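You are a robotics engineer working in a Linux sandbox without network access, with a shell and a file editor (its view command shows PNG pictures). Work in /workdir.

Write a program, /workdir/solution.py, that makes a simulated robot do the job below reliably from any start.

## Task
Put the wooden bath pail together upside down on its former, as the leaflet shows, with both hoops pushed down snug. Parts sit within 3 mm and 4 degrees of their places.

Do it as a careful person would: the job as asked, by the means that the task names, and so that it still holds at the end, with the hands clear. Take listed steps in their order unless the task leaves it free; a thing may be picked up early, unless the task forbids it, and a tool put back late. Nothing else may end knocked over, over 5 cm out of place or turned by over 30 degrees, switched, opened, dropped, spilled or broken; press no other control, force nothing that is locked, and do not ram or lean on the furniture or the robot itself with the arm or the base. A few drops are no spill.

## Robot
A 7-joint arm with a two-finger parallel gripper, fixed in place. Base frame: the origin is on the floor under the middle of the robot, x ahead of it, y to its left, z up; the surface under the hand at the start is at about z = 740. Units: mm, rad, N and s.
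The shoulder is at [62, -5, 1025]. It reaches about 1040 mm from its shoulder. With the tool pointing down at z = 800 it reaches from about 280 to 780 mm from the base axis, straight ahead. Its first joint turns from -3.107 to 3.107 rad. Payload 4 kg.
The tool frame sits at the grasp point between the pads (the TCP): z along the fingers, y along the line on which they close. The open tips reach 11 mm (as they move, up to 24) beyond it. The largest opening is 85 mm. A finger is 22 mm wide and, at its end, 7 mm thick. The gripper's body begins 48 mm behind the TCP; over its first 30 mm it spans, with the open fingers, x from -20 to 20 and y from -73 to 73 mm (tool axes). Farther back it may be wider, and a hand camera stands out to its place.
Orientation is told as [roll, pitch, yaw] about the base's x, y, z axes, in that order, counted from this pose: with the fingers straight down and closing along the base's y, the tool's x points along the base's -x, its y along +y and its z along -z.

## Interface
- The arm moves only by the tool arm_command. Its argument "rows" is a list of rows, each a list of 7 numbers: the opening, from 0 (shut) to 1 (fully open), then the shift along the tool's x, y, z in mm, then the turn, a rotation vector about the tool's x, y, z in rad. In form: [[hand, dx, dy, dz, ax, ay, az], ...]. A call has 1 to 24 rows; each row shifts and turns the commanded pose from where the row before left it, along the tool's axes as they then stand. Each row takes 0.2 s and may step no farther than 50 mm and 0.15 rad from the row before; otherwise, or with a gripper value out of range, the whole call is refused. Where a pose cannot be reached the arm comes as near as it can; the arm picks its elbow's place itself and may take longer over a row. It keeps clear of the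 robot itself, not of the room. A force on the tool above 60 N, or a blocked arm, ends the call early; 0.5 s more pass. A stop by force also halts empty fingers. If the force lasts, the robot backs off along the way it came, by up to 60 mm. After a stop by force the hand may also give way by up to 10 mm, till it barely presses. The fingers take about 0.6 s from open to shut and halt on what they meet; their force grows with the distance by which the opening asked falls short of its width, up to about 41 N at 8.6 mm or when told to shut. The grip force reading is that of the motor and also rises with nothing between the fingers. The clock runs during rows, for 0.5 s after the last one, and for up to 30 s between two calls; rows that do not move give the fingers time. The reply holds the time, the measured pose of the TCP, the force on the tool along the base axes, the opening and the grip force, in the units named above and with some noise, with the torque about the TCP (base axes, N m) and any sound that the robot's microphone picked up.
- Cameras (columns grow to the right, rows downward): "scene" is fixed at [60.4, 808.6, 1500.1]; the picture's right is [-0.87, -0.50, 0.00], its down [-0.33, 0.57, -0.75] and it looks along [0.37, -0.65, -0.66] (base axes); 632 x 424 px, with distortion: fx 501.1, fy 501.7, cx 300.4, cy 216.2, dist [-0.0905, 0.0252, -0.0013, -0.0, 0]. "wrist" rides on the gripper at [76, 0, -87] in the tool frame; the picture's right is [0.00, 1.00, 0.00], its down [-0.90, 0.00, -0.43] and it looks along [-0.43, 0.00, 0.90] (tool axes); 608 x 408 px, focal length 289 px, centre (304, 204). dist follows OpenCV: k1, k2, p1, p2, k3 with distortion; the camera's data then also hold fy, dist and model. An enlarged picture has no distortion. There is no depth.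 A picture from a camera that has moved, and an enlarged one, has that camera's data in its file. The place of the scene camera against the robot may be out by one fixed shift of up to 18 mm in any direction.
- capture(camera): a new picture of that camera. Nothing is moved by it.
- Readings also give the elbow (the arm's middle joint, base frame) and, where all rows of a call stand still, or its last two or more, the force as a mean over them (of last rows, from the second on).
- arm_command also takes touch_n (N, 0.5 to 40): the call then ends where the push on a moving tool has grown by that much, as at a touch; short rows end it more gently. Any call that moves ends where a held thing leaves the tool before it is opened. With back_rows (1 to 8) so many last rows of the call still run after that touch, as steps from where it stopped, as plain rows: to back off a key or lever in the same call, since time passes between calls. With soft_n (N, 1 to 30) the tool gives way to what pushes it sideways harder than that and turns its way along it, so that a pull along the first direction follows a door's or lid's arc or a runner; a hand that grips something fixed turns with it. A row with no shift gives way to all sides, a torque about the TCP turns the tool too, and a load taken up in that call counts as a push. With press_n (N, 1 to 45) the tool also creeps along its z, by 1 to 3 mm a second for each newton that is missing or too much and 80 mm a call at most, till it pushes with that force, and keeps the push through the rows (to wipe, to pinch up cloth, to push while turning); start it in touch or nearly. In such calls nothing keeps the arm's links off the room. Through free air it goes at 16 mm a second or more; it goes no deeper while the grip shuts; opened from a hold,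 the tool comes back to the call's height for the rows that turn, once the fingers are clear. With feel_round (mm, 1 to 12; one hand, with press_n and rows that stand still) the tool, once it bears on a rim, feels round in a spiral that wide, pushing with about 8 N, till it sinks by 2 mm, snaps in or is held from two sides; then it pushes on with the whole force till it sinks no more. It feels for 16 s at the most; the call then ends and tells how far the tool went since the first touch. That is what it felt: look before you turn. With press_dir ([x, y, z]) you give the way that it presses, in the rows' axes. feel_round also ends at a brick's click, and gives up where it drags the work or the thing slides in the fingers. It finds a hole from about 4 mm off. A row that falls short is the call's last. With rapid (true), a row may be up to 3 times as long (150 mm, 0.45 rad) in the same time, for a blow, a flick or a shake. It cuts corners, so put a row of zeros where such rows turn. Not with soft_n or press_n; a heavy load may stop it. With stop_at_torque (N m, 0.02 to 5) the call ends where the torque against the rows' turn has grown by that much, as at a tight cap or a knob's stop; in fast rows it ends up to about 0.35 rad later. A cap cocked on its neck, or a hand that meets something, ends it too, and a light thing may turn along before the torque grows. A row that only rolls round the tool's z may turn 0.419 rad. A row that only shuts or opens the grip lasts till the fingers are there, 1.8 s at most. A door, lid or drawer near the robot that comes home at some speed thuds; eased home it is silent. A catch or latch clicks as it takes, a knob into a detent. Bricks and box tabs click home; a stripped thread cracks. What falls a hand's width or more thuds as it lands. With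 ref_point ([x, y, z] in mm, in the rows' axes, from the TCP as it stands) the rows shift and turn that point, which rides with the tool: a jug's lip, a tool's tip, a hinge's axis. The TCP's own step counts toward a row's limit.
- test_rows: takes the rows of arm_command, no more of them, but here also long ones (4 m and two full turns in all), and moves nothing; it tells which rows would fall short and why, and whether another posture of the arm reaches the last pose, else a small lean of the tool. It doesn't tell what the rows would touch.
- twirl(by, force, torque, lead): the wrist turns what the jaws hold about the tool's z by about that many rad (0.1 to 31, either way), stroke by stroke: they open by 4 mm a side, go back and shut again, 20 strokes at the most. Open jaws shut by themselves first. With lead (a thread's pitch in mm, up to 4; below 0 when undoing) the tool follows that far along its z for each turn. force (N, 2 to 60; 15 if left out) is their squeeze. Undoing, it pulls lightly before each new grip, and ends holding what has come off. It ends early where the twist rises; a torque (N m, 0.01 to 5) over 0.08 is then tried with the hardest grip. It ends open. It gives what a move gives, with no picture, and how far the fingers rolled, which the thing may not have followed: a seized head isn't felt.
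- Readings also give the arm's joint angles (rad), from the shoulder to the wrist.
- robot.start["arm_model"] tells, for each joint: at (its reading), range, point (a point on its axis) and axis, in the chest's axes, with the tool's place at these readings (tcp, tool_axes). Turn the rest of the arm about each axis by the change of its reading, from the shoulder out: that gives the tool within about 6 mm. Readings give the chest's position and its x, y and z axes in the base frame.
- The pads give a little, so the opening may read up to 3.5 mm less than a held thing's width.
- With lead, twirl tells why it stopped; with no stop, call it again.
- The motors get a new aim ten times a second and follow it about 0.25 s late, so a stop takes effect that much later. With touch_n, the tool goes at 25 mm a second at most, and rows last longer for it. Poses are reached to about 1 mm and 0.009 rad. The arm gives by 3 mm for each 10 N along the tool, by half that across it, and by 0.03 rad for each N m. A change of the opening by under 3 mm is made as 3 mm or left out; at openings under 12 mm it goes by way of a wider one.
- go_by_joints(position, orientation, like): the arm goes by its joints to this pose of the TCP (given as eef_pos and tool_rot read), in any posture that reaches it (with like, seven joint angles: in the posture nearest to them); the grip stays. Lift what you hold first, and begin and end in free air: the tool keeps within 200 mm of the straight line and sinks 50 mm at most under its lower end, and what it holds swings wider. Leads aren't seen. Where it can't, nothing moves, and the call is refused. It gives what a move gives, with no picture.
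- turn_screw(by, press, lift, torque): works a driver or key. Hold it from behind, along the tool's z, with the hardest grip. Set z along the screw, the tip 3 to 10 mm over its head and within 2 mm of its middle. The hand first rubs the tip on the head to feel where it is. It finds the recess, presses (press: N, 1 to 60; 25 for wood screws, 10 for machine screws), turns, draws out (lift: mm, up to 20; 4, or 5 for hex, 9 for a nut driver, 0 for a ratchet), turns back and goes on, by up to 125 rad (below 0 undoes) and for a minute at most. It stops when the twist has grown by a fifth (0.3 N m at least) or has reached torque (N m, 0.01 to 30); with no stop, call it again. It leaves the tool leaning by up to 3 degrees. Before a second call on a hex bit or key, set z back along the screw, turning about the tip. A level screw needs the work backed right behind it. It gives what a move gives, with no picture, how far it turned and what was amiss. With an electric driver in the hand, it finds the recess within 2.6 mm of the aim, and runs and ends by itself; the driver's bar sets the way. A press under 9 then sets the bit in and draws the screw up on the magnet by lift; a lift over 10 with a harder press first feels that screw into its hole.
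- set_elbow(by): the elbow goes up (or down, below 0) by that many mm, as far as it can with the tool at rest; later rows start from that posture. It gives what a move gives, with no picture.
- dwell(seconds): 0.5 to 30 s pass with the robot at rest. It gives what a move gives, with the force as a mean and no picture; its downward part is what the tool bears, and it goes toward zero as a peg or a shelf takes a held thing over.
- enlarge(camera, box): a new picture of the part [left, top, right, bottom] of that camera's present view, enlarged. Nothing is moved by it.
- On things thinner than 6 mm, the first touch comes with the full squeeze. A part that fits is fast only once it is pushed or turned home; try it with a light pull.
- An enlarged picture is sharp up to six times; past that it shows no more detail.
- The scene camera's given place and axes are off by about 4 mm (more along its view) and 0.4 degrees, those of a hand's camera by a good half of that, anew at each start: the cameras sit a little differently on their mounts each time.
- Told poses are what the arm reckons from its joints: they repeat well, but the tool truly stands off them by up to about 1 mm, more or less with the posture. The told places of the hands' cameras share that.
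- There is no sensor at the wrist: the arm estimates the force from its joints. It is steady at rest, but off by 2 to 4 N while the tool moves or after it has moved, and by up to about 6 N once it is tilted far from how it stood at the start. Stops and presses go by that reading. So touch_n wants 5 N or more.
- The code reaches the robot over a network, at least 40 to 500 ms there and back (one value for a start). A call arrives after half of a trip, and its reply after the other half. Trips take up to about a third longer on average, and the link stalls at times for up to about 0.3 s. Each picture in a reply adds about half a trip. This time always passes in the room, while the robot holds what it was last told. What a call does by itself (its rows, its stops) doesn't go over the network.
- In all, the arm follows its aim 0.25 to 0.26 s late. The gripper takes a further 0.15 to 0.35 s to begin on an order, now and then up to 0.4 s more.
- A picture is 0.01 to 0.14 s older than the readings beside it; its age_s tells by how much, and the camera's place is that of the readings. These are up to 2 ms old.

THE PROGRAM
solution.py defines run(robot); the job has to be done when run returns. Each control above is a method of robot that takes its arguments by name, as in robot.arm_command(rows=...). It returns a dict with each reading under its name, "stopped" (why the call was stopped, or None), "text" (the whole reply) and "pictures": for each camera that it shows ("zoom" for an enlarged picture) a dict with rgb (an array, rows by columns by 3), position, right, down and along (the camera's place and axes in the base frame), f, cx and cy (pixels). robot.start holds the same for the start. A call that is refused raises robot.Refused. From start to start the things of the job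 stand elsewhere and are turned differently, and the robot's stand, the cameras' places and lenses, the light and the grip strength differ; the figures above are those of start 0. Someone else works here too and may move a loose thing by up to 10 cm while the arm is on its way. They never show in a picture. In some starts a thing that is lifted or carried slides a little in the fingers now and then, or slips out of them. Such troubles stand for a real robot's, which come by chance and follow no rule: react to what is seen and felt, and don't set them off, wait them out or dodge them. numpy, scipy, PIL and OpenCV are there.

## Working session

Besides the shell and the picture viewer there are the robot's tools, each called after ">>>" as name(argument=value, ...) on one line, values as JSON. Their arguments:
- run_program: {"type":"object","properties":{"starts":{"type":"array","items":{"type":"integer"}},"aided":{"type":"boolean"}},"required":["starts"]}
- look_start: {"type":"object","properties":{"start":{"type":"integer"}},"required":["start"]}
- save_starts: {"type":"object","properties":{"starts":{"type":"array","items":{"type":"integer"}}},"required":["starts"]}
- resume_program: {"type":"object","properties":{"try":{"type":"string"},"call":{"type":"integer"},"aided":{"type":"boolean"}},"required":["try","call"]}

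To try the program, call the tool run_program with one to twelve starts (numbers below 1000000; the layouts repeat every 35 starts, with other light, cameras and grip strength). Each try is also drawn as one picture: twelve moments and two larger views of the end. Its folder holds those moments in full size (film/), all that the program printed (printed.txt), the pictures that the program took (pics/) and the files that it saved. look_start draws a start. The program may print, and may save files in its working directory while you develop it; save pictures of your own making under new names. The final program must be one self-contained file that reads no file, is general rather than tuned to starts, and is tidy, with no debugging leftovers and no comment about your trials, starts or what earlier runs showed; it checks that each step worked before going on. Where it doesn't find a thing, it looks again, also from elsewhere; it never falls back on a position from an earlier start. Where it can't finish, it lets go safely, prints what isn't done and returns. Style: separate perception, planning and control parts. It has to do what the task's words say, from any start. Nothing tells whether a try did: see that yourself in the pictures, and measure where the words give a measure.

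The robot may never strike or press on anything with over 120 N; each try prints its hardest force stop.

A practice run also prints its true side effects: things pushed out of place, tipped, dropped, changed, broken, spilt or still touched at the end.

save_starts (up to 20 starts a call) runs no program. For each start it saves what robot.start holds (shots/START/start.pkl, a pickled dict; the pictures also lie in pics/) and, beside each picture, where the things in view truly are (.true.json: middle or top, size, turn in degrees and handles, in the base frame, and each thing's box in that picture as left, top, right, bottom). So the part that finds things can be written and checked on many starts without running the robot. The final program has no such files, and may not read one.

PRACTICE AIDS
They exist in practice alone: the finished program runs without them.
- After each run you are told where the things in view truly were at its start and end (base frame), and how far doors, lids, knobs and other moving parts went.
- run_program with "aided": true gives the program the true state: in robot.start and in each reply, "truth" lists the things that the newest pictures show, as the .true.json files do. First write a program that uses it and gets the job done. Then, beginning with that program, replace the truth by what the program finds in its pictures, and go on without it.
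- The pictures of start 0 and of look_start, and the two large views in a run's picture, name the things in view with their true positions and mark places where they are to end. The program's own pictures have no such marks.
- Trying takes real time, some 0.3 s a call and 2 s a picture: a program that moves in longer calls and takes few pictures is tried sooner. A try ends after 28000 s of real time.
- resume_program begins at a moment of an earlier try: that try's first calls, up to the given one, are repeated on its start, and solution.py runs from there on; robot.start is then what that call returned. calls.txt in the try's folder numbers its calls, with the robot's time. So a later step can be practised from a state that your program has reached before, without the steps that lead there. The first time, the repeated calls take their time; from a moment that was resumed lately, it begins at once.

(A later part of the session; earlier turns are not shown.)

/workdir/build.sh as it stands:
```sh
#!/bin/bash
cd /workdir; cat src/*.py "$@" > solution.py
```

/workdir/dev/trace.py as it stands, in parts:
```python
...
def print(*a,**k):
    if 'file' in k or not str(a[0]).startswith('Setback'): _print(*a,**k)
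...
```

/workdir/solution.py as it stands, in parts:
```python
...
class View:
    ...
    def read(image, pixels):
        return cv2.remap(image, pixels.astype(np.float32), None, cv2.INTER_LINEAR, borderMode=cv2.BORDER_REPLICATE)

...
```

View /workdir/runs/051_start1087/film.png

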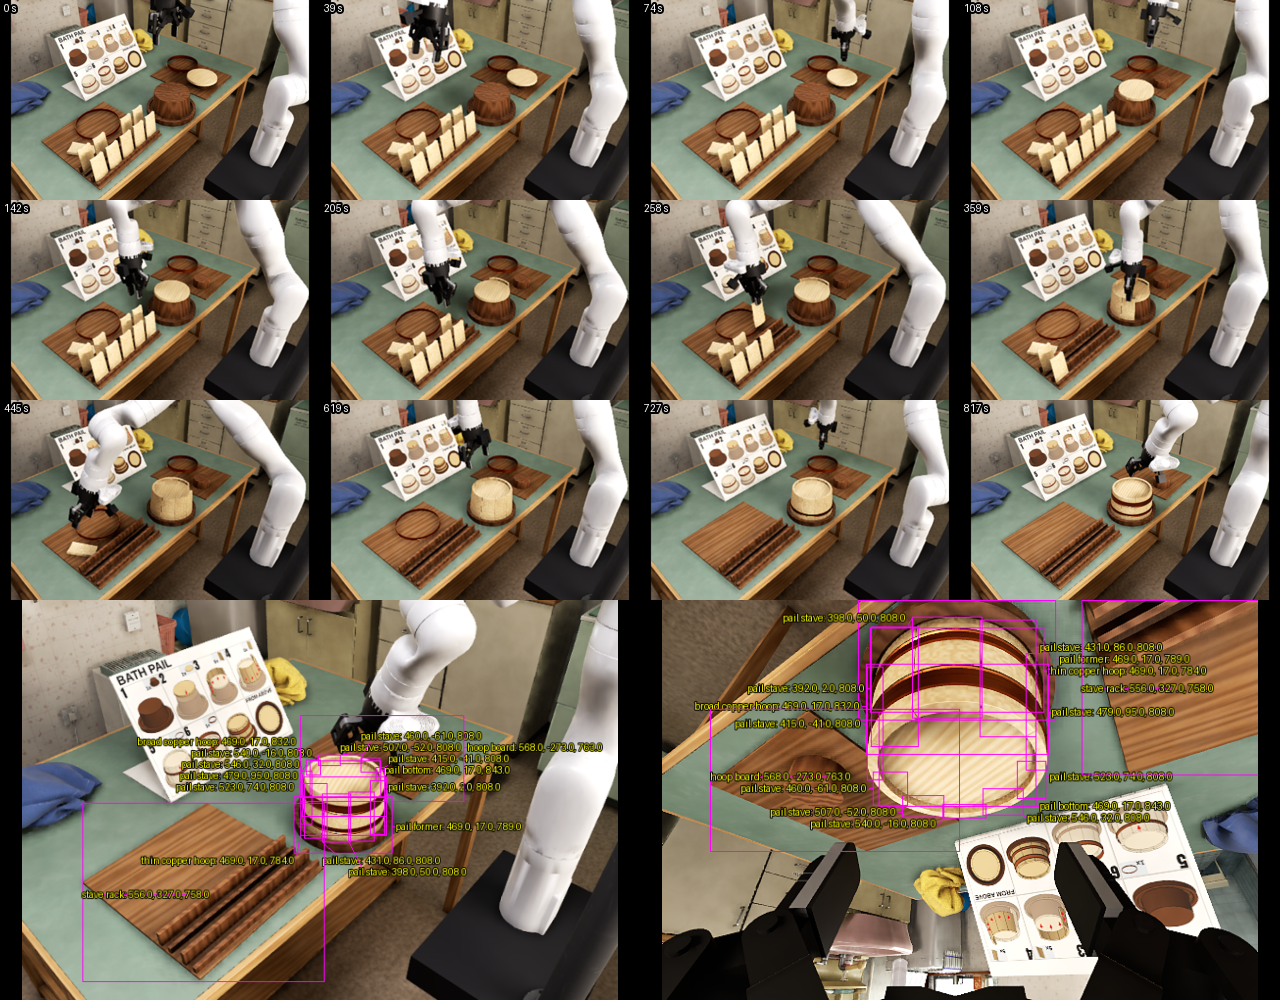

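```bash
cd /workdir; ls runs/051_start1087 | head; cat dev/ps.py; cat dev/trace.py; grep -v "arm_command$\|enlarge$\|capture$" runs/051_start1087/calls.txt | head -60
```

```text
calls.txt
film
film.png
pics
printed.txt
solution.py
import sys,glob,cv2,numpy as np
d=sorted(glob.glob(f'/workdir/runs/*{sys.argv[1]}'))[-1]
fs=sorted([f for f in glob.glob(d+'/pics/*.png') if '/000_' not in f],key=lambda f:int(f.split('/')[-1].split('_')[0]))
ts=[l.split() for l in open(d+'/calls.txt') if 'enlarge' in l or 'capture' in l]
ks=list(eval(sys.argv[2])); cols=int(sys.argv[3]); w=int(sys.argv[4]); h=w*2//3
S=np.zeros((h*((len(ks)+cols-1)//cols),w*cols,3),np.uint8)
for i,k in enumerate(ks):
    im=cv2.resize(cv2.imread(fs[k]),(w,h),interpolation=cv2.INTER_AREA)
    cv2.putText(im,f'{k} {float(ts[k][1]):.0f}s c{ts[k][0]}',(3,14),0,0.45,(0,0,0),3); cv2.putText(im,f'{k} {float(ts[k][1]):.0f}s c{ts[k][0]}',(3,14),0,0.45,(0,255,255),1)
    S[h*(i//cols):h*(i//cols+1),w*(i%cols):w*(i%cols+1)]=im
cv2.imwrite('/workdir/v/a.png',S)


# ---- development trace
import pickle as _pk, time as _tm, traceback as _tb
_LOG=open('trace.txt','w'); _J=[None]; _TR=[[]]; _VIEWS=[]
np.set_printoptions(suppress=True,precision=1,linewidth=200)
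def _log(*a):
    j=_J[0]; print(f"{j.arm.reading['t']:.0f}" if j else '',*a,file=_LOG,flush=True)
def _d(t):
    if t is None: return 'None'
    s=f"{t.shape.name}{t.pose.p} t{np.degrees(angle_between(t.pose.z,Z)):.1f} s{t.support:.2f}"
    if t.shape is STAVE and _J[0].world.one(FORMER) and _J[0].world.radius(t)<95: s+=f' r{_J[0].world.radius(t):.1f}'
    if t.shape is STAVE: s+=f" y{np.degrees(bearing(t.pose.x)):.0f}"+(' up' if t.pose.x[2]>0.3 else ' hollow' if t.pose.x[2]<-0.3 else '')
    key={'stave':'pail stave','thin hoop':'thin','broad hoop':'broad','bottom':'bottom','former':'former'}.get(t.shape.name)
    c=t.pose.apply([0,0,{'thin hoop':6,'broad hoop':10,'bottom':5,'former':31}.get(t.shape.name,0)])
    T=[x for x in _TR[0] if key and key in x['name']]
    if T:
        x=min(T,key=lambda x:np.linalg.norm(c-x['centre'])); s+=f" |e{c-x['centre']} t{x['tilt']} y{x['yaw']:.0f}"
    return s
class _Robot:
    def __init__(s,r): s._r=r; s.start=r.start; s.Refused=r.Refused; s.n=0
    def __getattr__(s,k):
        f=getattr(s._r,k)
        def g(**kw):
            r=f(**kw); s.n+=1
            if r.get('truth') and r.get('pictures'): _TR[0]=r['truth']
            if r.get('stopped'): _log('  STOP',s.n,k,r['stopped'][:70],r['eef_pos'],r['contact_force'],r['grip_width'])
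            if k in('set_elbow','go_by_joints'): _log('  ',k,_J[0].arm.joints.round(2).tolist(),'->',r['joint angles'])
            return r
        return g
def _wrap(cls,name,after=None,before=None):
    f=getattr(cls,name) if cls else globals()[name]
    def g(*a,**k):
        if before: before(*a,**k)
        r=f(*a,**k)
        if after: after(r,*a,**k)
        return r
    if cls: setattr(cls,name,g)
    else: globals()[name]=g
for _c,_ns in ((Job,'lay_bottom take_round set_stave_down drag centre_bottom move_stave search_staves lay_hoop push_hoop recover look_ring_over put_back'),(Watch,'survey review locate gauge overview check_boards')):
    for _n in _ns.split(): _wrap(_c,_n,before=lambda j,*a,_n=_n,**k:_log('==',_n,'call',j.hand.robot.n,'pic',len(_VIEWS),f'cpu{_tm.process_time():.0f}'))
_wrap(Watch,'survey',after=lambda r,j:[_log('  board',_d(t)) for t in j.world.things[:3]])
_wrap(Watch,'check_former',before=lambda j,v:_log('  former',(lambda f,s:f'd{(s.pose.p-f.pose.p)[:2]} s{s.support:.2f}')(j.world.one(FORMER),fit(j.world.one(FORMER),v,(1.5,1.5,*ON_TOP_ROUND[2:]),FAR[2:],j.world.but(j.world.one(FORMER))))))
_wrap(Hand,'ease_to',after=lambda r,h,g,*a:_log('  ease',r,h.arm.pose.p-g.p,'F',h.arm.force))
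_wrap(World,'put',after=lambda r,*a,**k:_log('  put',_d(r)))
_wrap(None,'find_staves',after=lambda r,*a,**k:[_log('  found',_d(t)) for t in r])
_wrap(None,'find_in_hand',after=lambda r,h,v,o:_log('  inhand',_d(r),'d',v.tool.R.T@(r.pose.p-h.pose.p),np.degrees(v.tool.R.T@rotvec(r.pose.R@h.pose.R.T))))
_wrap(Watch,'confirm',after=lambda r,j,t:_log('  confirm',_d(t.at(r@t.pose)),'d',(r@t.pose).p-t.pose.p))
_wrap(Hand,'take',before=lambda h,t,g,*a:_log('  take',f'open{g.opening} w{g.width:.1f} cost{g.way.cost:.1f} z',(100*g.way.goal.z).round(),'at',g.held.inv().p),after=lambda r,h,*a:_log('  holding',h.load.width,h.arm.width))
_wrap(Setback,'__init__',before=lambda s,m:_log('  SETBACK',m))
_print=print
def print(*a,**k):
    if 'file' in k or not str(a[0]).startswith('Setback'): _print(*a,**k)
_wrap(Hand,'picture',after=lambda v,h,p:_VIEWS.append(dict(rgb=cv2.imencode('.png',v.colour.astype(np.uint8))[1],told=(v.told.p,v.told.R),f=v.focal,c=v.centre,w=h.arm.width,truth=_TR[0],
    cam=(h.camera.told.p,h.camera.told.R,h.camera.error.p,h.camera.error.R),load=h.load and (h.load.thing.shape.name,h.load.thing.pose.p,h.load.thing.pose.R),
    world=[(t.shape.name,t.pose.p,t.pose.R) for t in h.world.things],q=h.arm.joints)))
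def run(robot):
    j=Job(_Robot(robot)); _J[0]=j
    try: j.run()
    except Exception: _log(_tb.format_exc()); print(_tb.format_exc()[-600:])
    _pk.dump(_VIEWS,open('views.pkl','wb')); print('t',round(j.arm.reading['t']),'calls',j.hand.robot.n,'pics',len(_VIEWS),'cpu',round(_tm.process_time()))
1 2.5 s set_elbow
32 68.8 s set_elbow
35 74.1 s set_elbow
111 201.2 s set_elbow
137 238.3 s set_elbow
141 246.5 s set_elbow
289 483.5 s set_elbow
310 529.7 s set_elbow
444 770.5 s set_elbow
```

```bash
cd /workdir && for d in runs/050_*; do echo -n "$d: "; awk '/== push_hoop/{p=1} p && /put (thin|broad) hoop/' $d/trace.txt | sed -E 's/.*put (t|b)[a-z]* hoop\[ *[-0-9.]+ +[-0-9.]+ +([0-9.]+) *\] t([0-9.]+).*/\1\2(\3)/' | tr '\n' ' '; echo; done; sed -n 1,45p src/b_kit.py; sed -n '/^# A hoop is taken/,/^# ====/p' src/f_plan.py
```

```text
runs/050_start1050: t775.(0.9) t775.5(0.9) b745.5(0.4) b821.5(0.0) b819.8(0.0) t775.8(1.0) b820.(0.5) 
runs/050_start1052: t776.7(1.0) t776.2(0.0) b746.2(0.3) b821.5(0.0) b821.2(0.5) t776.5(0.5) b821.(0.0) 
runs/050_start1054: t776.(1.0) t776.3(0.6) b746.3(0.6) b821.5(0.0) b821.8(0.9) t776.8(0.6) b821.3(0.6) 
runs/050_start1058: t775.7(0.5) t776.(0.5) b746.1(3.9) b821.5(0.0) b823.2(2.3) t775.7(0.0) b822.2(0.6) 
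runs/050_start1061: t776.5(1.0) t776.(0.6) b746.(0.2) b821.5(0.0) b822.(0.5) t775.7(1.0) b821.(0.5) 
runs/050_start1064: t775.(1.4) t774.3(0.9) b746.1(0.7) b821.5(0.0) b820.(0.5) t775.5(0.5) b820.(0.0) 
runs/050_start1065: t775.2(1.4) t776.2(0.5) b745.2(3.0) b821.5(0.0) b820.7(0.5) t776.5(0.5) b821.(0.0) 
runs/050_start1066: t776.7(0.5) t776.5(0.5) b746.1(3.8) b821.5(0.0) b822.7(1.3) t776.5(0.0) b821.(0.0) 
runs/050_start1072: t776.5(1.7) t776.3(1.0) b746.(0.1) b821.5(0.0) b822.(1.0) t776.8(1.3) b821.5(0.0) 
runs/050_start1078: t776.8(1.4) t777.(1.4) b746.3(0.2) b821.5(0.0) b821.(0.5) t777.(0.9) b820.8(0.5) 
runs/050_start1083: t776.(0.5) t775.(1.0) b746.1(0.3) b821.5(0.0) b821.2(0.9) t776.2(0.5) b821.(0.5) 
runs/050_start1084: t775.2(0.5) t775.2(0.0) b746.(0.2) b821.5(0.0) b821.(0.0) t775.7(0.0) b820.7(0.0) 


# =============================================================================================
# The kit of parts and the robot's hand
# =============================================================================================

TABLE_Z = 740.0
BOARD = 6.0                     # thickness of the boards that the parts lie on
SLOPE = np.tan(deg(5))          # of the former, the staves and the hoops
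STAVES = 10
PITCH = 2 * np.pi / STAVES

# The former's origin is in the middle of it, level with the floor of the groove for the staves.
FORMER_TOP, FORMER_FOOT = 80.0, 18.0
FORMER = Shape("former", [Round((0, FORMER_TOP), (80.35, 73.35)),
                          Round((-FORMER_FOOT, 5), (104.9, 104.9), (92.6, 92.6)),
                          Round((-FORMER_FOOT, 0), (93, 93))], step=7, foot=2)
# Its side has slight ridges, one of them at this angle to the grain on its top. With the staves' middles on ridges,
# snug hoops sit as high as the leaflet shows them; otherwise they sink deeper.
RIDGES, RIDGE_OFF_GRAIN = 30, deg(46.8)

BOTTOM_RADIUS = 73.2
BOTTOM = Shape("bottom", [Round((0, 10), (BOTTOM_RADIUS, 72.3))], step=6)
PEDESTAL_RADIUS, PEDESTAL_HEIGHT = 42.5, 40.0
PEDESTAL = Shape("pedestal", [Round((-PEDESTAL_HEIGHT, 0), (PEDESTAL_RADIUS, PEDESTAL_RADIUS))])

# A stave's x points out of the pail and its z to the narrow end; the pail's axis is at -STAVE_RADIUS.
STAVE_RADIUS = 79.3
STAVE_WALL = Round((-50, 50), (89.9, 81.15), (80.9, 72.15), deg(17.8), -STAVE_RADIUS)
STAVE = Shape("stave", [STAVE_WALL], step=4.6)
HELD_STAVE = Shape("stave", [STAVE_WALL], least=20)         # in the fingers, its short edges tell the most
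PAIL = Shape("former", [*FORMER.solids[1:], Round((0, 100), STAVE_WALL.outer, STAVE_WALL.inner)], step=7, foot=2)
ALONG_STAVE, OUT_OF_STAVE = unit([-SLOPE, 0, 1]), unit([1, 0, SLOPE])

# A hoop's origin is level with its lower edge. HOOP_SEATS holds that edge's height on the former when snug.
THIN_HOOP = Shape("thin hoop", [Round((0, 12), (91.0, 88.7), (87.35, 86.3))], step=6, foot=5)
BROAD_HOOP = Shape("broad hoop", [Round((0, 20), (87.0, 84.0), (83.35, 81.6))], step=6, foot=5)
HOOP_SEATS = {THIN_HOOP: 19.5, BROAD_HOOP: 63.5}
PAIL_RADIUS = 88.9              # at the foot of the staves, when a hoop has drawn them together

# The rack's origin is in the middle of its board's upper face. Staves lean on the tall rails.
TALL_RAILS, RAIL_WIDTH, RAIL_HEIGHT = (-128.0, -68.0), 8.0, 30.0
RACK = Shape("rack", [Box((-160, 160), (-165, 165), (-BOARD, 0))]
             + [Box((-157.5, 157.5), (y + off - RAIL_WIDTH / 2, y + off + RAIL_WIDTH / 2), (0, height))
                for y in TALL_RAILS for off, height in ((0, RAIL_HEIGHT), (-24.7, 12))], step=14, foot=-1)
# A hoop is taken by its wall, let go round the staves' ends and pushed down with a corner of the shut fingers.

def hoop_grips(hoop):
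    wall, grips = hoop.shape.solids[0], []
    for angle, slant, swing, side in product(deg(np.arange(0, 360, 15)), (5, 0, -5), (0, 10, -10, 20, -20), (1, -1)):
        out = heading(angle)
        tip = out * (wall.outer[0] + wall.inner[0]) / 2 + Z * (2.5 + 11 * abs(np.sin(deg(swing))))
        down = rot(out * deg(swing)) @ (out * SLOPE - Z)
        hold = Pose.from_axes(tip - down * tip_reach(3), side * out, down)
        tool = hoop.pose @ hold.turned(np.cross(Z, out) * deg(5 - slant), tip + 5 * Z)
        for opening, cost in ((22, 0), (14, 1.5)):
            way = Way([tool.shifted(-85 * tool.z), tool.shifted(-26 * tool.z), tool],
                      cost + (5 - slant) / 4 + abs(swing) / 8)
            grips.append(Grip(way, opening, 3.5, hold.inv(), 1.2))
    return grips


def hoop_ways(world, held):
    """Ways that bring the held hoop level round the staves' ends, with the fingertips just above them."""
    tips = held.local([(x, y, tip_reach(14)) for x in (-11, 11) for y in (-14, 14)])
    height = 100 + 1.3 - tips[:, 2].min()
    tools = [world.on_former(0, angle, height) @ held.inv() for angle in deg(np.arange(0, 360, 10))]
    return [Way([tool.shifted(45 * Z), tool.shifted(12 * Z), tool]) for tool in tools]


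def pushing_ways(world, hoop, angle, height):
    """Ways along the staves that push the hoop's upper edge down to this height, at about this bearing."""
    ways = []
    for aside, lean, side in product(deg(np.arange(-90, 91, 15)), (13, 18), (1, -1)):
        corner = world.on_former(PAIL_RADIUS + 1.2 - SLOPE * height, angle + aside, height)
        out, up = corner.x, corner.R @ ALONG_STAVE
        rise = max(hoop.pose.apply(hoop.shape.bounds[1][2] * Z + PAIL_RADIUS * hoop.pose.R.T @ out)[2] - corner.p[2], 0)
        tool = Pose.from_axes(corner.p, side * corner.y, -Z - out * np.tan(deg(lean)))
        tool = tool.shifted(tool.x * np.sign(tool.x @ out) * PAD_HALF_WIDTH - tool.z * tip_reach(0))
        steps = [(130 - height, 8), (rise + 14, 5), (rise + 5, 0), (0, 0)]
        poses = [tool.shifted(along * up + off * out) for along, off in steps]
        ways.append(Way(poses, 4 * abs(aside) + (lean - 13) / 5))
    return ways


# =============================================================================================
```

```bash
cd /workdir && sed -n 70,115p runs/051_start1087/calls.txt | tr '\n' ';' | sed 's/arm_command/a/g'; python dev/ps.py 051_start1087 "range(28,48)" 5 300
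```

```text
70 141.7 s a;71 141.8 s enlarge;72 143.0 s a;73 144.6 s a;74 146.5 s a;75 149.1 s a;76 153.4 s a;77 153.4 s enlarge;78 153.7 s enlarge;79 155.6 s a;80 156.6 s a;81 158.0 s a;82 159.2 s a;83 160.1 s a;84 161.9 s a;85 163.0 s a;86 164.7 s a;87 164.7 s enlarge;88 165.9 s a;89 165.9 s enlarge;90 170.5 s a;91 170.5 s enlarge;92 171.7 s a;93 173.3 s a;94 175.1 s a;95 178.2 s a;96 183.7 s a;97 186.8 s a;98 186.9 s enlarge;99 187.2 s enlarge;100 189.1 s a;101 190.0 s a;102 191.4 s a;103 192.6 s a;104 193.7 s a;105 195.4 s a;106 196.6 s a;107 197.7 s a;108 197.8 s enlarge;109 199.1 s a;110 199.2 s enlarge;111 201.2 s set_elbow;112 205.0 s a;113 205.0 s enlarge;114 206.2 s a;115 207.8 s a;
```

View /workdir/v/a.png

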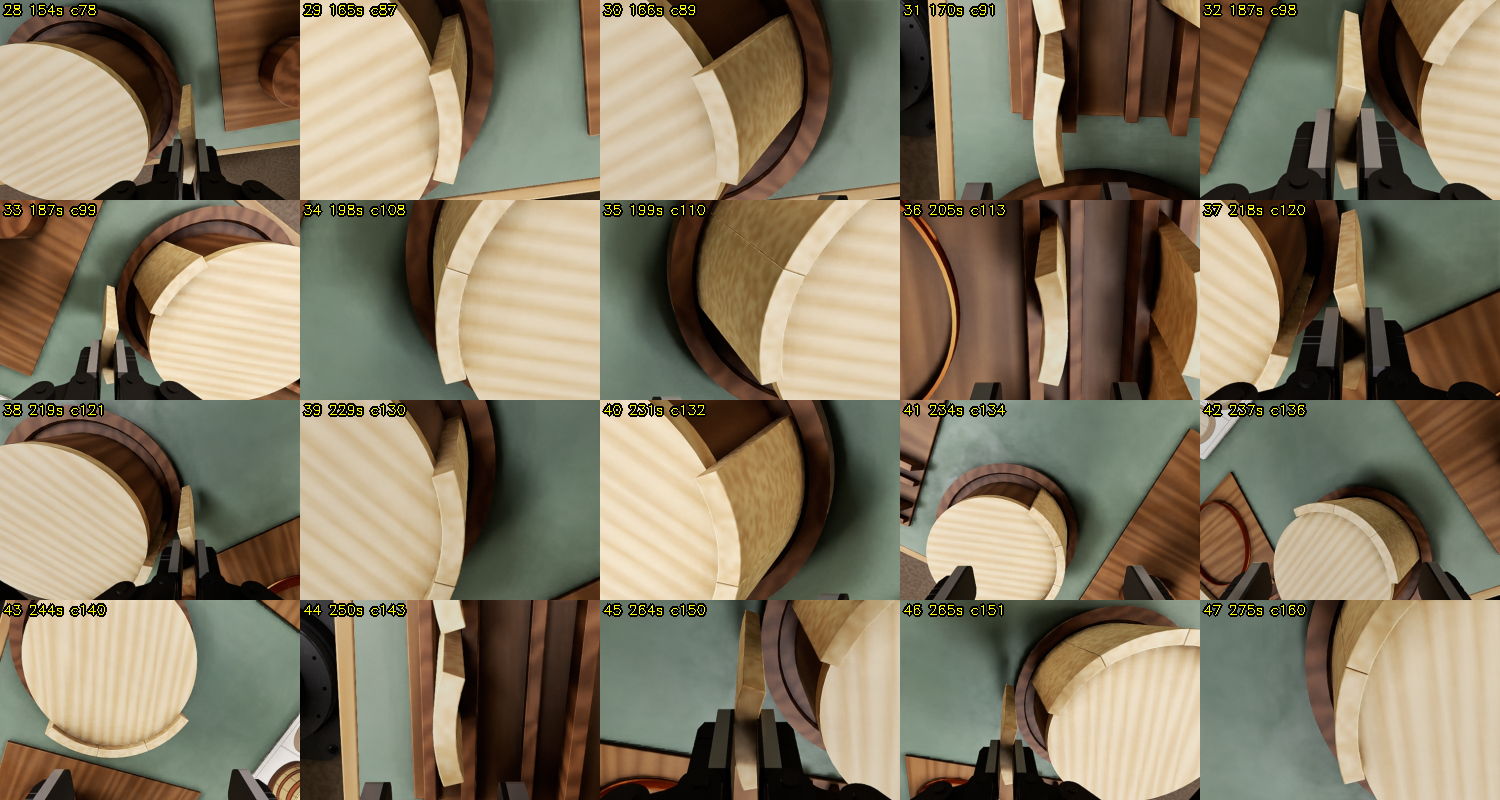

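```bash
cd /workdir && ./build.sh dev/trace.py
```

```text
(no output)
```

>>> run_program(starts=[1087,1089])

```text
start 1087: the program ran to its end; ended at 707 s after 417 calls; force stops 0; side effects: none; picture: runs/052_start1087/film.png
truly, at the start (base frame, mm): pail former middle [469.0, 17.0, 789.0], turned -96.0 degrees; pail bottom middle [481.0, -232.0, 791.0], turned -87.0 degrees; pail stave middle [412.0, 444.0, 796.0], turned -176.0 degrees; pail stave middle [416.0, 381.0, 796.0], turned -176.0 degrees; pail stave middle [420.0, 318.0, 796.0], turned -176.0 degrees; pail stave middle [424.0, 255.0, 796.0], turned -176.0 degrees; pail stave middle [428.0, 193.0, 796.0], turned -176.0 degrees; pail stave middle [472.0, 448.0, 796.0], turned -176.0 degrees; pail stave middle [476.0, 385.0, 796.0], turned -176.0 degrees; pail stave middle [552.0, 416.0, 752.0], turned 31.0 degrees; pail stave middle [484.0, 259.0, 796.0], turned -176.0 degrees; pail stave middle [488.0, 196.0, 796.0], turned -176.0 degrees; thin copper hoop middle [624.0, 291.0, 752.0], turned -86.0 degrees; broad copper hoop middle [667.0, -328.0, 756.0], turned 142.0 degrees; stave rack middle [556.0, 327.0, 758.0], turned -86.0 degrees
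truly, at the end (base frame, mm): pail former middle [469.0, 17.0, 789.0], turned -96.0 degrees; pail bottom middle [469.0, 17.0, 843.0], turned -67.0 degrees; pail stave middle [392.0, 0.0, 808.0], turned -168.0 degrees; pail stave middle [430.0, 86.0, 808.0], turned 119.0 degrees; pail stave middle [522.0, 75.0, 808.0], turned 47.0 degrees; pail stave middle [546.0, 33.0, 808.0], turned 11.0 degrees; pail stave middle [508.0, -51.0, 808.0], turned -60.0 degrees; pail stave middle [397.0, 49.0, 808.0], turned 156.0 degrees; pail stave middle [478.0, 95.0, 808.0], turned 84.0 degrees; pail stave middle [416.0, -42.0, 808.0], turned -132.0 degrees; pail stave middle [541.0, -16.0, 808.0], turned -24.0 degrees; pail stave middle [461.0, -62.0, 808.0], turned -96.0 degrees; thin copper hoop middle [469.0, 17.0, 784.0], turned -176.0 degrees; broad copper hoop middle [469.0, 17.0, 832.0], turned 153.0 degrees; hoop board middle [568.0, -273.0, 763.0], turned -87.0 degrees; stave rack middle [556.0, 327.0, 758.0], turned -86.0 degrees
The pail is together.
t 707 calls 417 pics 112 cpu 37

start 1089: the program ran to its end; ended at 1059 s after 519 calls; force stops 0; side effects: none; picture: runs/052_start1089/film.png
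truly, at the start (base frame, mm): pail former middle [614.0, 114.0, 789.0], turned -97.0 degrees; pail bottom middle [531.0, -140.0, 791.0], turned -90.0 degrees; pail stave middle [473.0, 550.0, 796.0], turned 178.0 degrees; pail stave middle [471.0, 487.0, 796.0], turned 178.0 degrees; pail stave middle [469.0, 424.0, 796.0], turned 178.0 degrees; pail stave middle [467.0, 361.0, 796.0], turned 178.0 degrees; pail stave middle [465.0, 298.0, 796.0], turned 178.0 degrees; pail stave middle [533.0, 548.0, 796.0], turned 178.0 degrees; pail stave middle [606.0, 517.0, 752.0], turned -110.0 degrees; pail stave middle [529.0, 422.0, 796.0], turned 178.0 degrees; pail stave middle [527.0, 359.0, 796.0], turned 178.0 degrees; pail stave middle [525.0, 296.0, 796.0], turned 178.0 degrees; thin copper hoop middle [670.0, 378.0, 752.0], turned -92.0 degrees; broad copper hoop middle [718.0, -208.0, 756.0], turned 126.0 degrees
truly, at the end (base frame, mm): pail former middle [615.0, 114.0, 789.0], turned -97.0 degrees; pail bottom middle [615.0, 114.0, 843.0], turned -79.0 degrees; pail stave middle [539.0, 136.0, 808.0], turned 163.0 degrees; pail stave middle [612.0, 192.0, 808.0], turned 92.0 degrees; pail stave middle [659.0, 179.0, 808.0], turned 56.0 degrees; pail stave middle [690.0, 92.0, 808.0], turned -16.0 degrees; pail stave middle [540.0, 88.0, 808.0], turned -161.0 degrees; pail stave middle [567.0, 176.0, 808.0], turned 128.0 degrees; pail stave middle [570.0, 49.0, 808.0], turned -125.0 degrees; pail stave middle [689.0, 140.0, 808.0], turned 20.0 degrees; pail stave middle [663.0, 52.0, 808.0], turned -52.0 degrees; pail stave middle [616.0, 35.0, 808.0], turned -89.0 degrees; thin copper hoop middle [615.0, 114.0, 783.0], turned -82.0 degrees; broad copper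 hoop middle [615.0, 114.0, 831.0], turned -164.0 degrees; hoop board middle [615.0, -185.0, 763.0], turned -90.0 degrees; stave rack middle [606.0, 421.0, 758.0], turned -91.0 degrees
The pail is together.
t 1059 calls 519 pics 151 cpu 71
```

```bash
cd /workdir && grep "SETBACK\|STOP" runs/052_*/trace.txt | cut -c1-200; sed -n 160,330p runs/051_start1087/calls.txt | awk '{printf "%s:%d%s ", $1,$2, ($4=="arm_command"?"":substr($4,1,2))}'; python dev/ps.py 051_start1087 "range(68,98)" 6 260
```

```text
runs/052_start1089/trace.txt:212   STOP 100 arm_command stopped in row 2: the held thing left the tool; the commanded pose is  [672.5, 45.8, 899.0] [1.6, -1.3, -0.4] 0.0
runs/052_start1089/trace.txt:214   SETBACK the stave slipped out of the fingers
runs/052_start1089/trace.txt:372   STOP 182 arm_command stopped in row 3: the held thing left the tool; the commanded pose is  [685.9, 139.0, 882.3] [0.3, -1.5, 2.4] 0.0
runs/052_start1089/trace.txt:373   SETBACK the stave slipped out of the fingers
160:275en 161:276 162:276en 163:279 164:279en 165:281 166:282 167:284 168:287 169:293 170:295 171:296en 172:296en 173:298 174:299 175:300 176:301 177:302 178:304 179:305 180:306 181:306en 182:307 183:308en 184:311 185:311en 186:312 187:314 188:316 189:318 190:322 191:322en 192:323en 193:325 194:326 195:327 196:328 197:329 198:331 199:332 200:333 201:333en 202:334 203:334en 204:339 205:339en 206:340 207:342 208:344 209:347 210:351 211:351en 212:352en 213:354 214:355 215:357 216:358 217:359 218:360 219:361 220:362 221:362en 222:364 223:364en 224:368 225:368en 226:369 227:370 228:372 229:375 230:379 231:379en 232:379en 233:381 234:384 235:385 236:386 237:387 238:389 239:390 240:391 241:391en 242:392 243:392en 244:398 245:398en 246:400 247:401 248:403 249:406 250:412 251:413 252:413en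 253:413en 254:415 255:418 256:419 257:420 258:421 259:423 260:424 261:425 262:425en 263:426 264:426en 265:431 266:431en 267:434 268:434en 269:437 270:437en 271:444 272:446 273:446en 274:448 275:449 276:451 277:453 278:459 279:461 280:461en 281:468 282:469 283:469en 284:474 285:475 286:477 287:478 288:481 289:483se 290:486 291:486en 292:490 293:490en 294:492 295:492en 296:499 297:499en 298:500 299:502 300:504 301:506 302:513 303:518 304:518en 305:522 306:523 307:524 308:525 309:527 310:529se 311:532 312:532en 313:535 314:536 315:538 316:539 317:540 318:542 319:544 320:549 321:549en 322:553 323:553en 324:556 325:556en 326:559 327:559en 328:562 329:562en 330:566 
```

View /workdir/v/a.png

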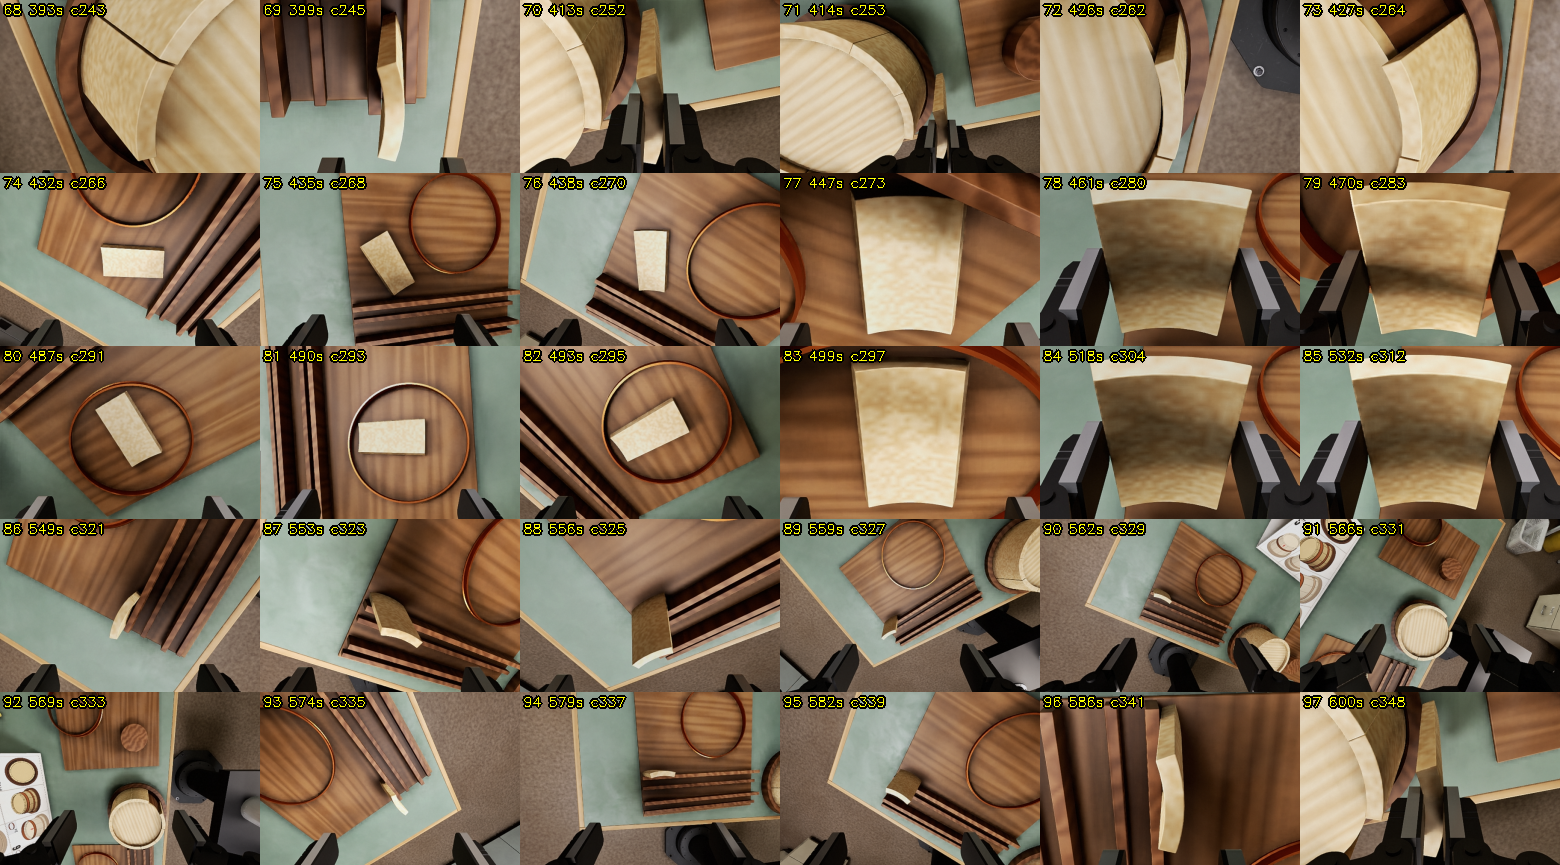

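```bash
cd /workdir && dev/tr.sh 052_start1089 100 330 | grep "put \[.* r[0-9]\|SETBACK\|found\|== review" | head -50; sed -n '/^FIRST_PLACE/,/^# ====/p' src/d_find.py
```

```text
180 put [621.7 33.7 808] t0.5 s0.70 r80.1 y-85
186 put [620.4 34.8 807.7] t0.2 s0.78 r78.9 y-85
214 SETBACK the stave slipped out of the fingers
232 == review call 109 pic 38
245 put [620.6 35 807.9] t0.1 s0.69 r79.5 y-85
245 found [718 2.1 757.1] t107.8 s0.76 y131 hollow
277 put [666 53.3 808] t1.3 s0.78 r79.4 y-49
284 put [662.6 52 807.7] t1.2 s0.46 r78.3 y-51
284 == review call 135 pic 46
296 put [615.6 33.7 807.9] t0.4 s0.79 r79.9 y-88
296 put [663.3 51.8 807.8] t0.2 s0.66 r78.9 y-52
326 put [690.8 91.2 808] t0.8 s0.64 r79.6 y-17
FIRST_PLACE = deg(-90)          # the ring of staves begins on the side away from the rack


class World:
    """Where everything is believed to be."""

    def __init__(self):
        self.things = []
        self.phase = FIRST_PLACE    # the bearing of the first stave's place from the former's middle

    def all(self, *shapes):
        return [thing for thing in self.things if thing.shape in shapes]

    def one(self, shape):
        return next(iter(self.all(shape)), None)

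    def but(self, *things):
        return [thing for thing in self.things if thing not in things]

    def put(self, thing, instead=None):
        """Notes the thing, in place of what was known of it."""
        self.things = self.but(instead if thing.shape is STAVE else self.one(thing.shape)) + [thing]
        return thing

    def forget(self, *things):
        self.things = self.but(*things)

    def obstacles(self, *but):
        return self.but(*but) + self.bounds(*(thing for thing in but if thing.shape is STAVE))

    def bounds(self, *staves):
        """What hems in the room for the job, which reaches at least as far back as these staves."""
        back = max((stave.pose.apply(STAVE.skin)[:, 0].max() for stave in staves), default=0)
        return [COLUMN] + [Zone(BACKGROUND, former.pose.shifted(X * max(ROOM_BEHIND, back - former.pose.p[0])))
                           for former in self.all(FORMER)]

    def front(self):
        """The x at which the boards begin; the table's edge is just short of it."""
        return min(board.pose.apply(board.shape.skin)[:, 0].min() for board in self.all(RACK, TRAY))

    def off_centre(self, thing):
        return (thing.pose.p - self.one(FORMER).pose.p) * [1, 1, 0]

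    def radius(self, thing):
        return np.linalg.norm(self.off_centre(thing))

    def height(self, thing):
        return thing.pose.p[2] - self.one(FORMER).pose.p[2]

    def on_former(self, radius, angle, height):
        return Pose(self.one(FORMER).pose.p + radius * heading(angle) + height * Z, rot(Z * angle))

    def shift_former(self, shift):
        """Notes that the former, with all that is on it, stands elsewhere."""
        for thing in [thing for thing in self.things if self.radius(thing) < 90]:
            thing.pose = thing.pose.shifted(shift)

    def hooped(self):
        """Whether there is a hoop on the pail, in any way."""
        return any(self.radius(hoop) < 60 and self.height(hoop) > 0 for hoop in self.all(*HOOP_SEATS))

    def round_staves(self, hoop):
        """Whether the hoop's lower edge has gone past the staves' ends all round."""
        return self.radius(hoop) < 8 and self.height(hoop) + PAIL_RADIUS * angle_between(hoop.pose.z, Z) < 95

    def in_groove(self):
        """The staves that stand properly in the groove, with their bearings counted in places from the first."""
        places = {}
        for stave in self.all(STAVE):
            angle = bearing(self.off_centre(stave))
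            off = self.on_former(STAVE_RADIUS, angle, 50).inv() @ stave.pose
            if abs(off.p[0]) < 3 and abs(off.p[2]) < 1.8 and off.z[2] > np.cos(deg(3)) and off.x[0] > np.cos(deg(6)):
                places[stave] = (angle - self.phase) / PITCH
        return places

    def align_with_ridges(self, grain):
        """Turns the places onto the nearest ridges of a former with this grain."""
        self.phase = FIRST_PLACE + wrap(RIDGES * (grain + RIDGE_OFF_GRAIN - FIRST_PLACE)) / RIDGES

    def align(self):
        """Turns the places to where the staves in the groove stand."""
        places = np.array(list(self.in_groove().values()))
        self.phase += np.angle(np.exp(2j * np.pi * places).sum()) / STAVES

    def seated(self):
        """The staves that stand at their places, by the numbers of those."""
        return {round(place) % STAVES: stave for stave, place in self.in_groove().items()
                if abs(place - round(place)) < 0.1}

    def loose(self):
        seated = self.seated().values()
        return [stave for stave in self.all(STAVE) if stave not in seated]

    def next_place(self):
        """The place of the next stave; in a gap it lies midway between the neighbours."""
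        seated = self.seated()
        number = min(set(range(STAVES)) - set(seated))
        beside = [seated.get((number + side) % STAVES) for side in (-1, 1)]
        if all(beside):
            return self.on_former(STAVE_RADIUS, bearing(sum(unit(self.off_centre(stave)) for stave in beside)), 50)
        return self.on_former(STAVE_RADIUS, self.phase + number * PITCH, 50)
```

```bash
cd /workdir && ./build.sh && cmp solution.py runs/051_start1085/solution.py && echo same && python - <<'E'
import ast,re,collections
src=open('solution.py').read(); t=ast.parse(src)
words=collections.Counter(re.findall(r'[A-Za-z_]\w*',src))
names=set()
for n in ast.walk(t):
    if isinstance(n,(ast.FunctionDef,ast.ClassDef)): names.add(n.name)
    elif isinstance(n,ast.Name) and isinstance(n.ctx,ast.Store): names.add(n.id)
    elif isinstance(n,ast.Attribute) and isinstance(n.ctx,ast.Store): names.add(n.attr)
    elif isinstance(n,ast.alias): names.add(n.asname or n.name)
    elif isinstance(n,ast.arg): names.add(n.arg)
print([n for n in names if words[n]<2])
for f in ast.walk(t):
    if isinstance(f,ast.FunctionDef):
        st={n.id for n in ast.walk(f) if isinstance(n,ast.Name) and isinstance(n.ctx,ast.Store)}|{a.arg for a in f.args.args}
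        ld={n.id for n in ast.walk(f) if isinstance(n,ast.Name) and isinstance(n.ctx,ast.Load)}
        u=st-ld-{'_','self','cls'}
        if u: print(f.name,u)
E
grep -n "print(" solution.py
```

```text
same
['__matmul__']
hides {'eye'}
2374:                print(f"Setback with {step[0]}: {setback}")
2381:        print("The pail is together." if step is None else f"Not done: {step[0]} and what comes after.")
```

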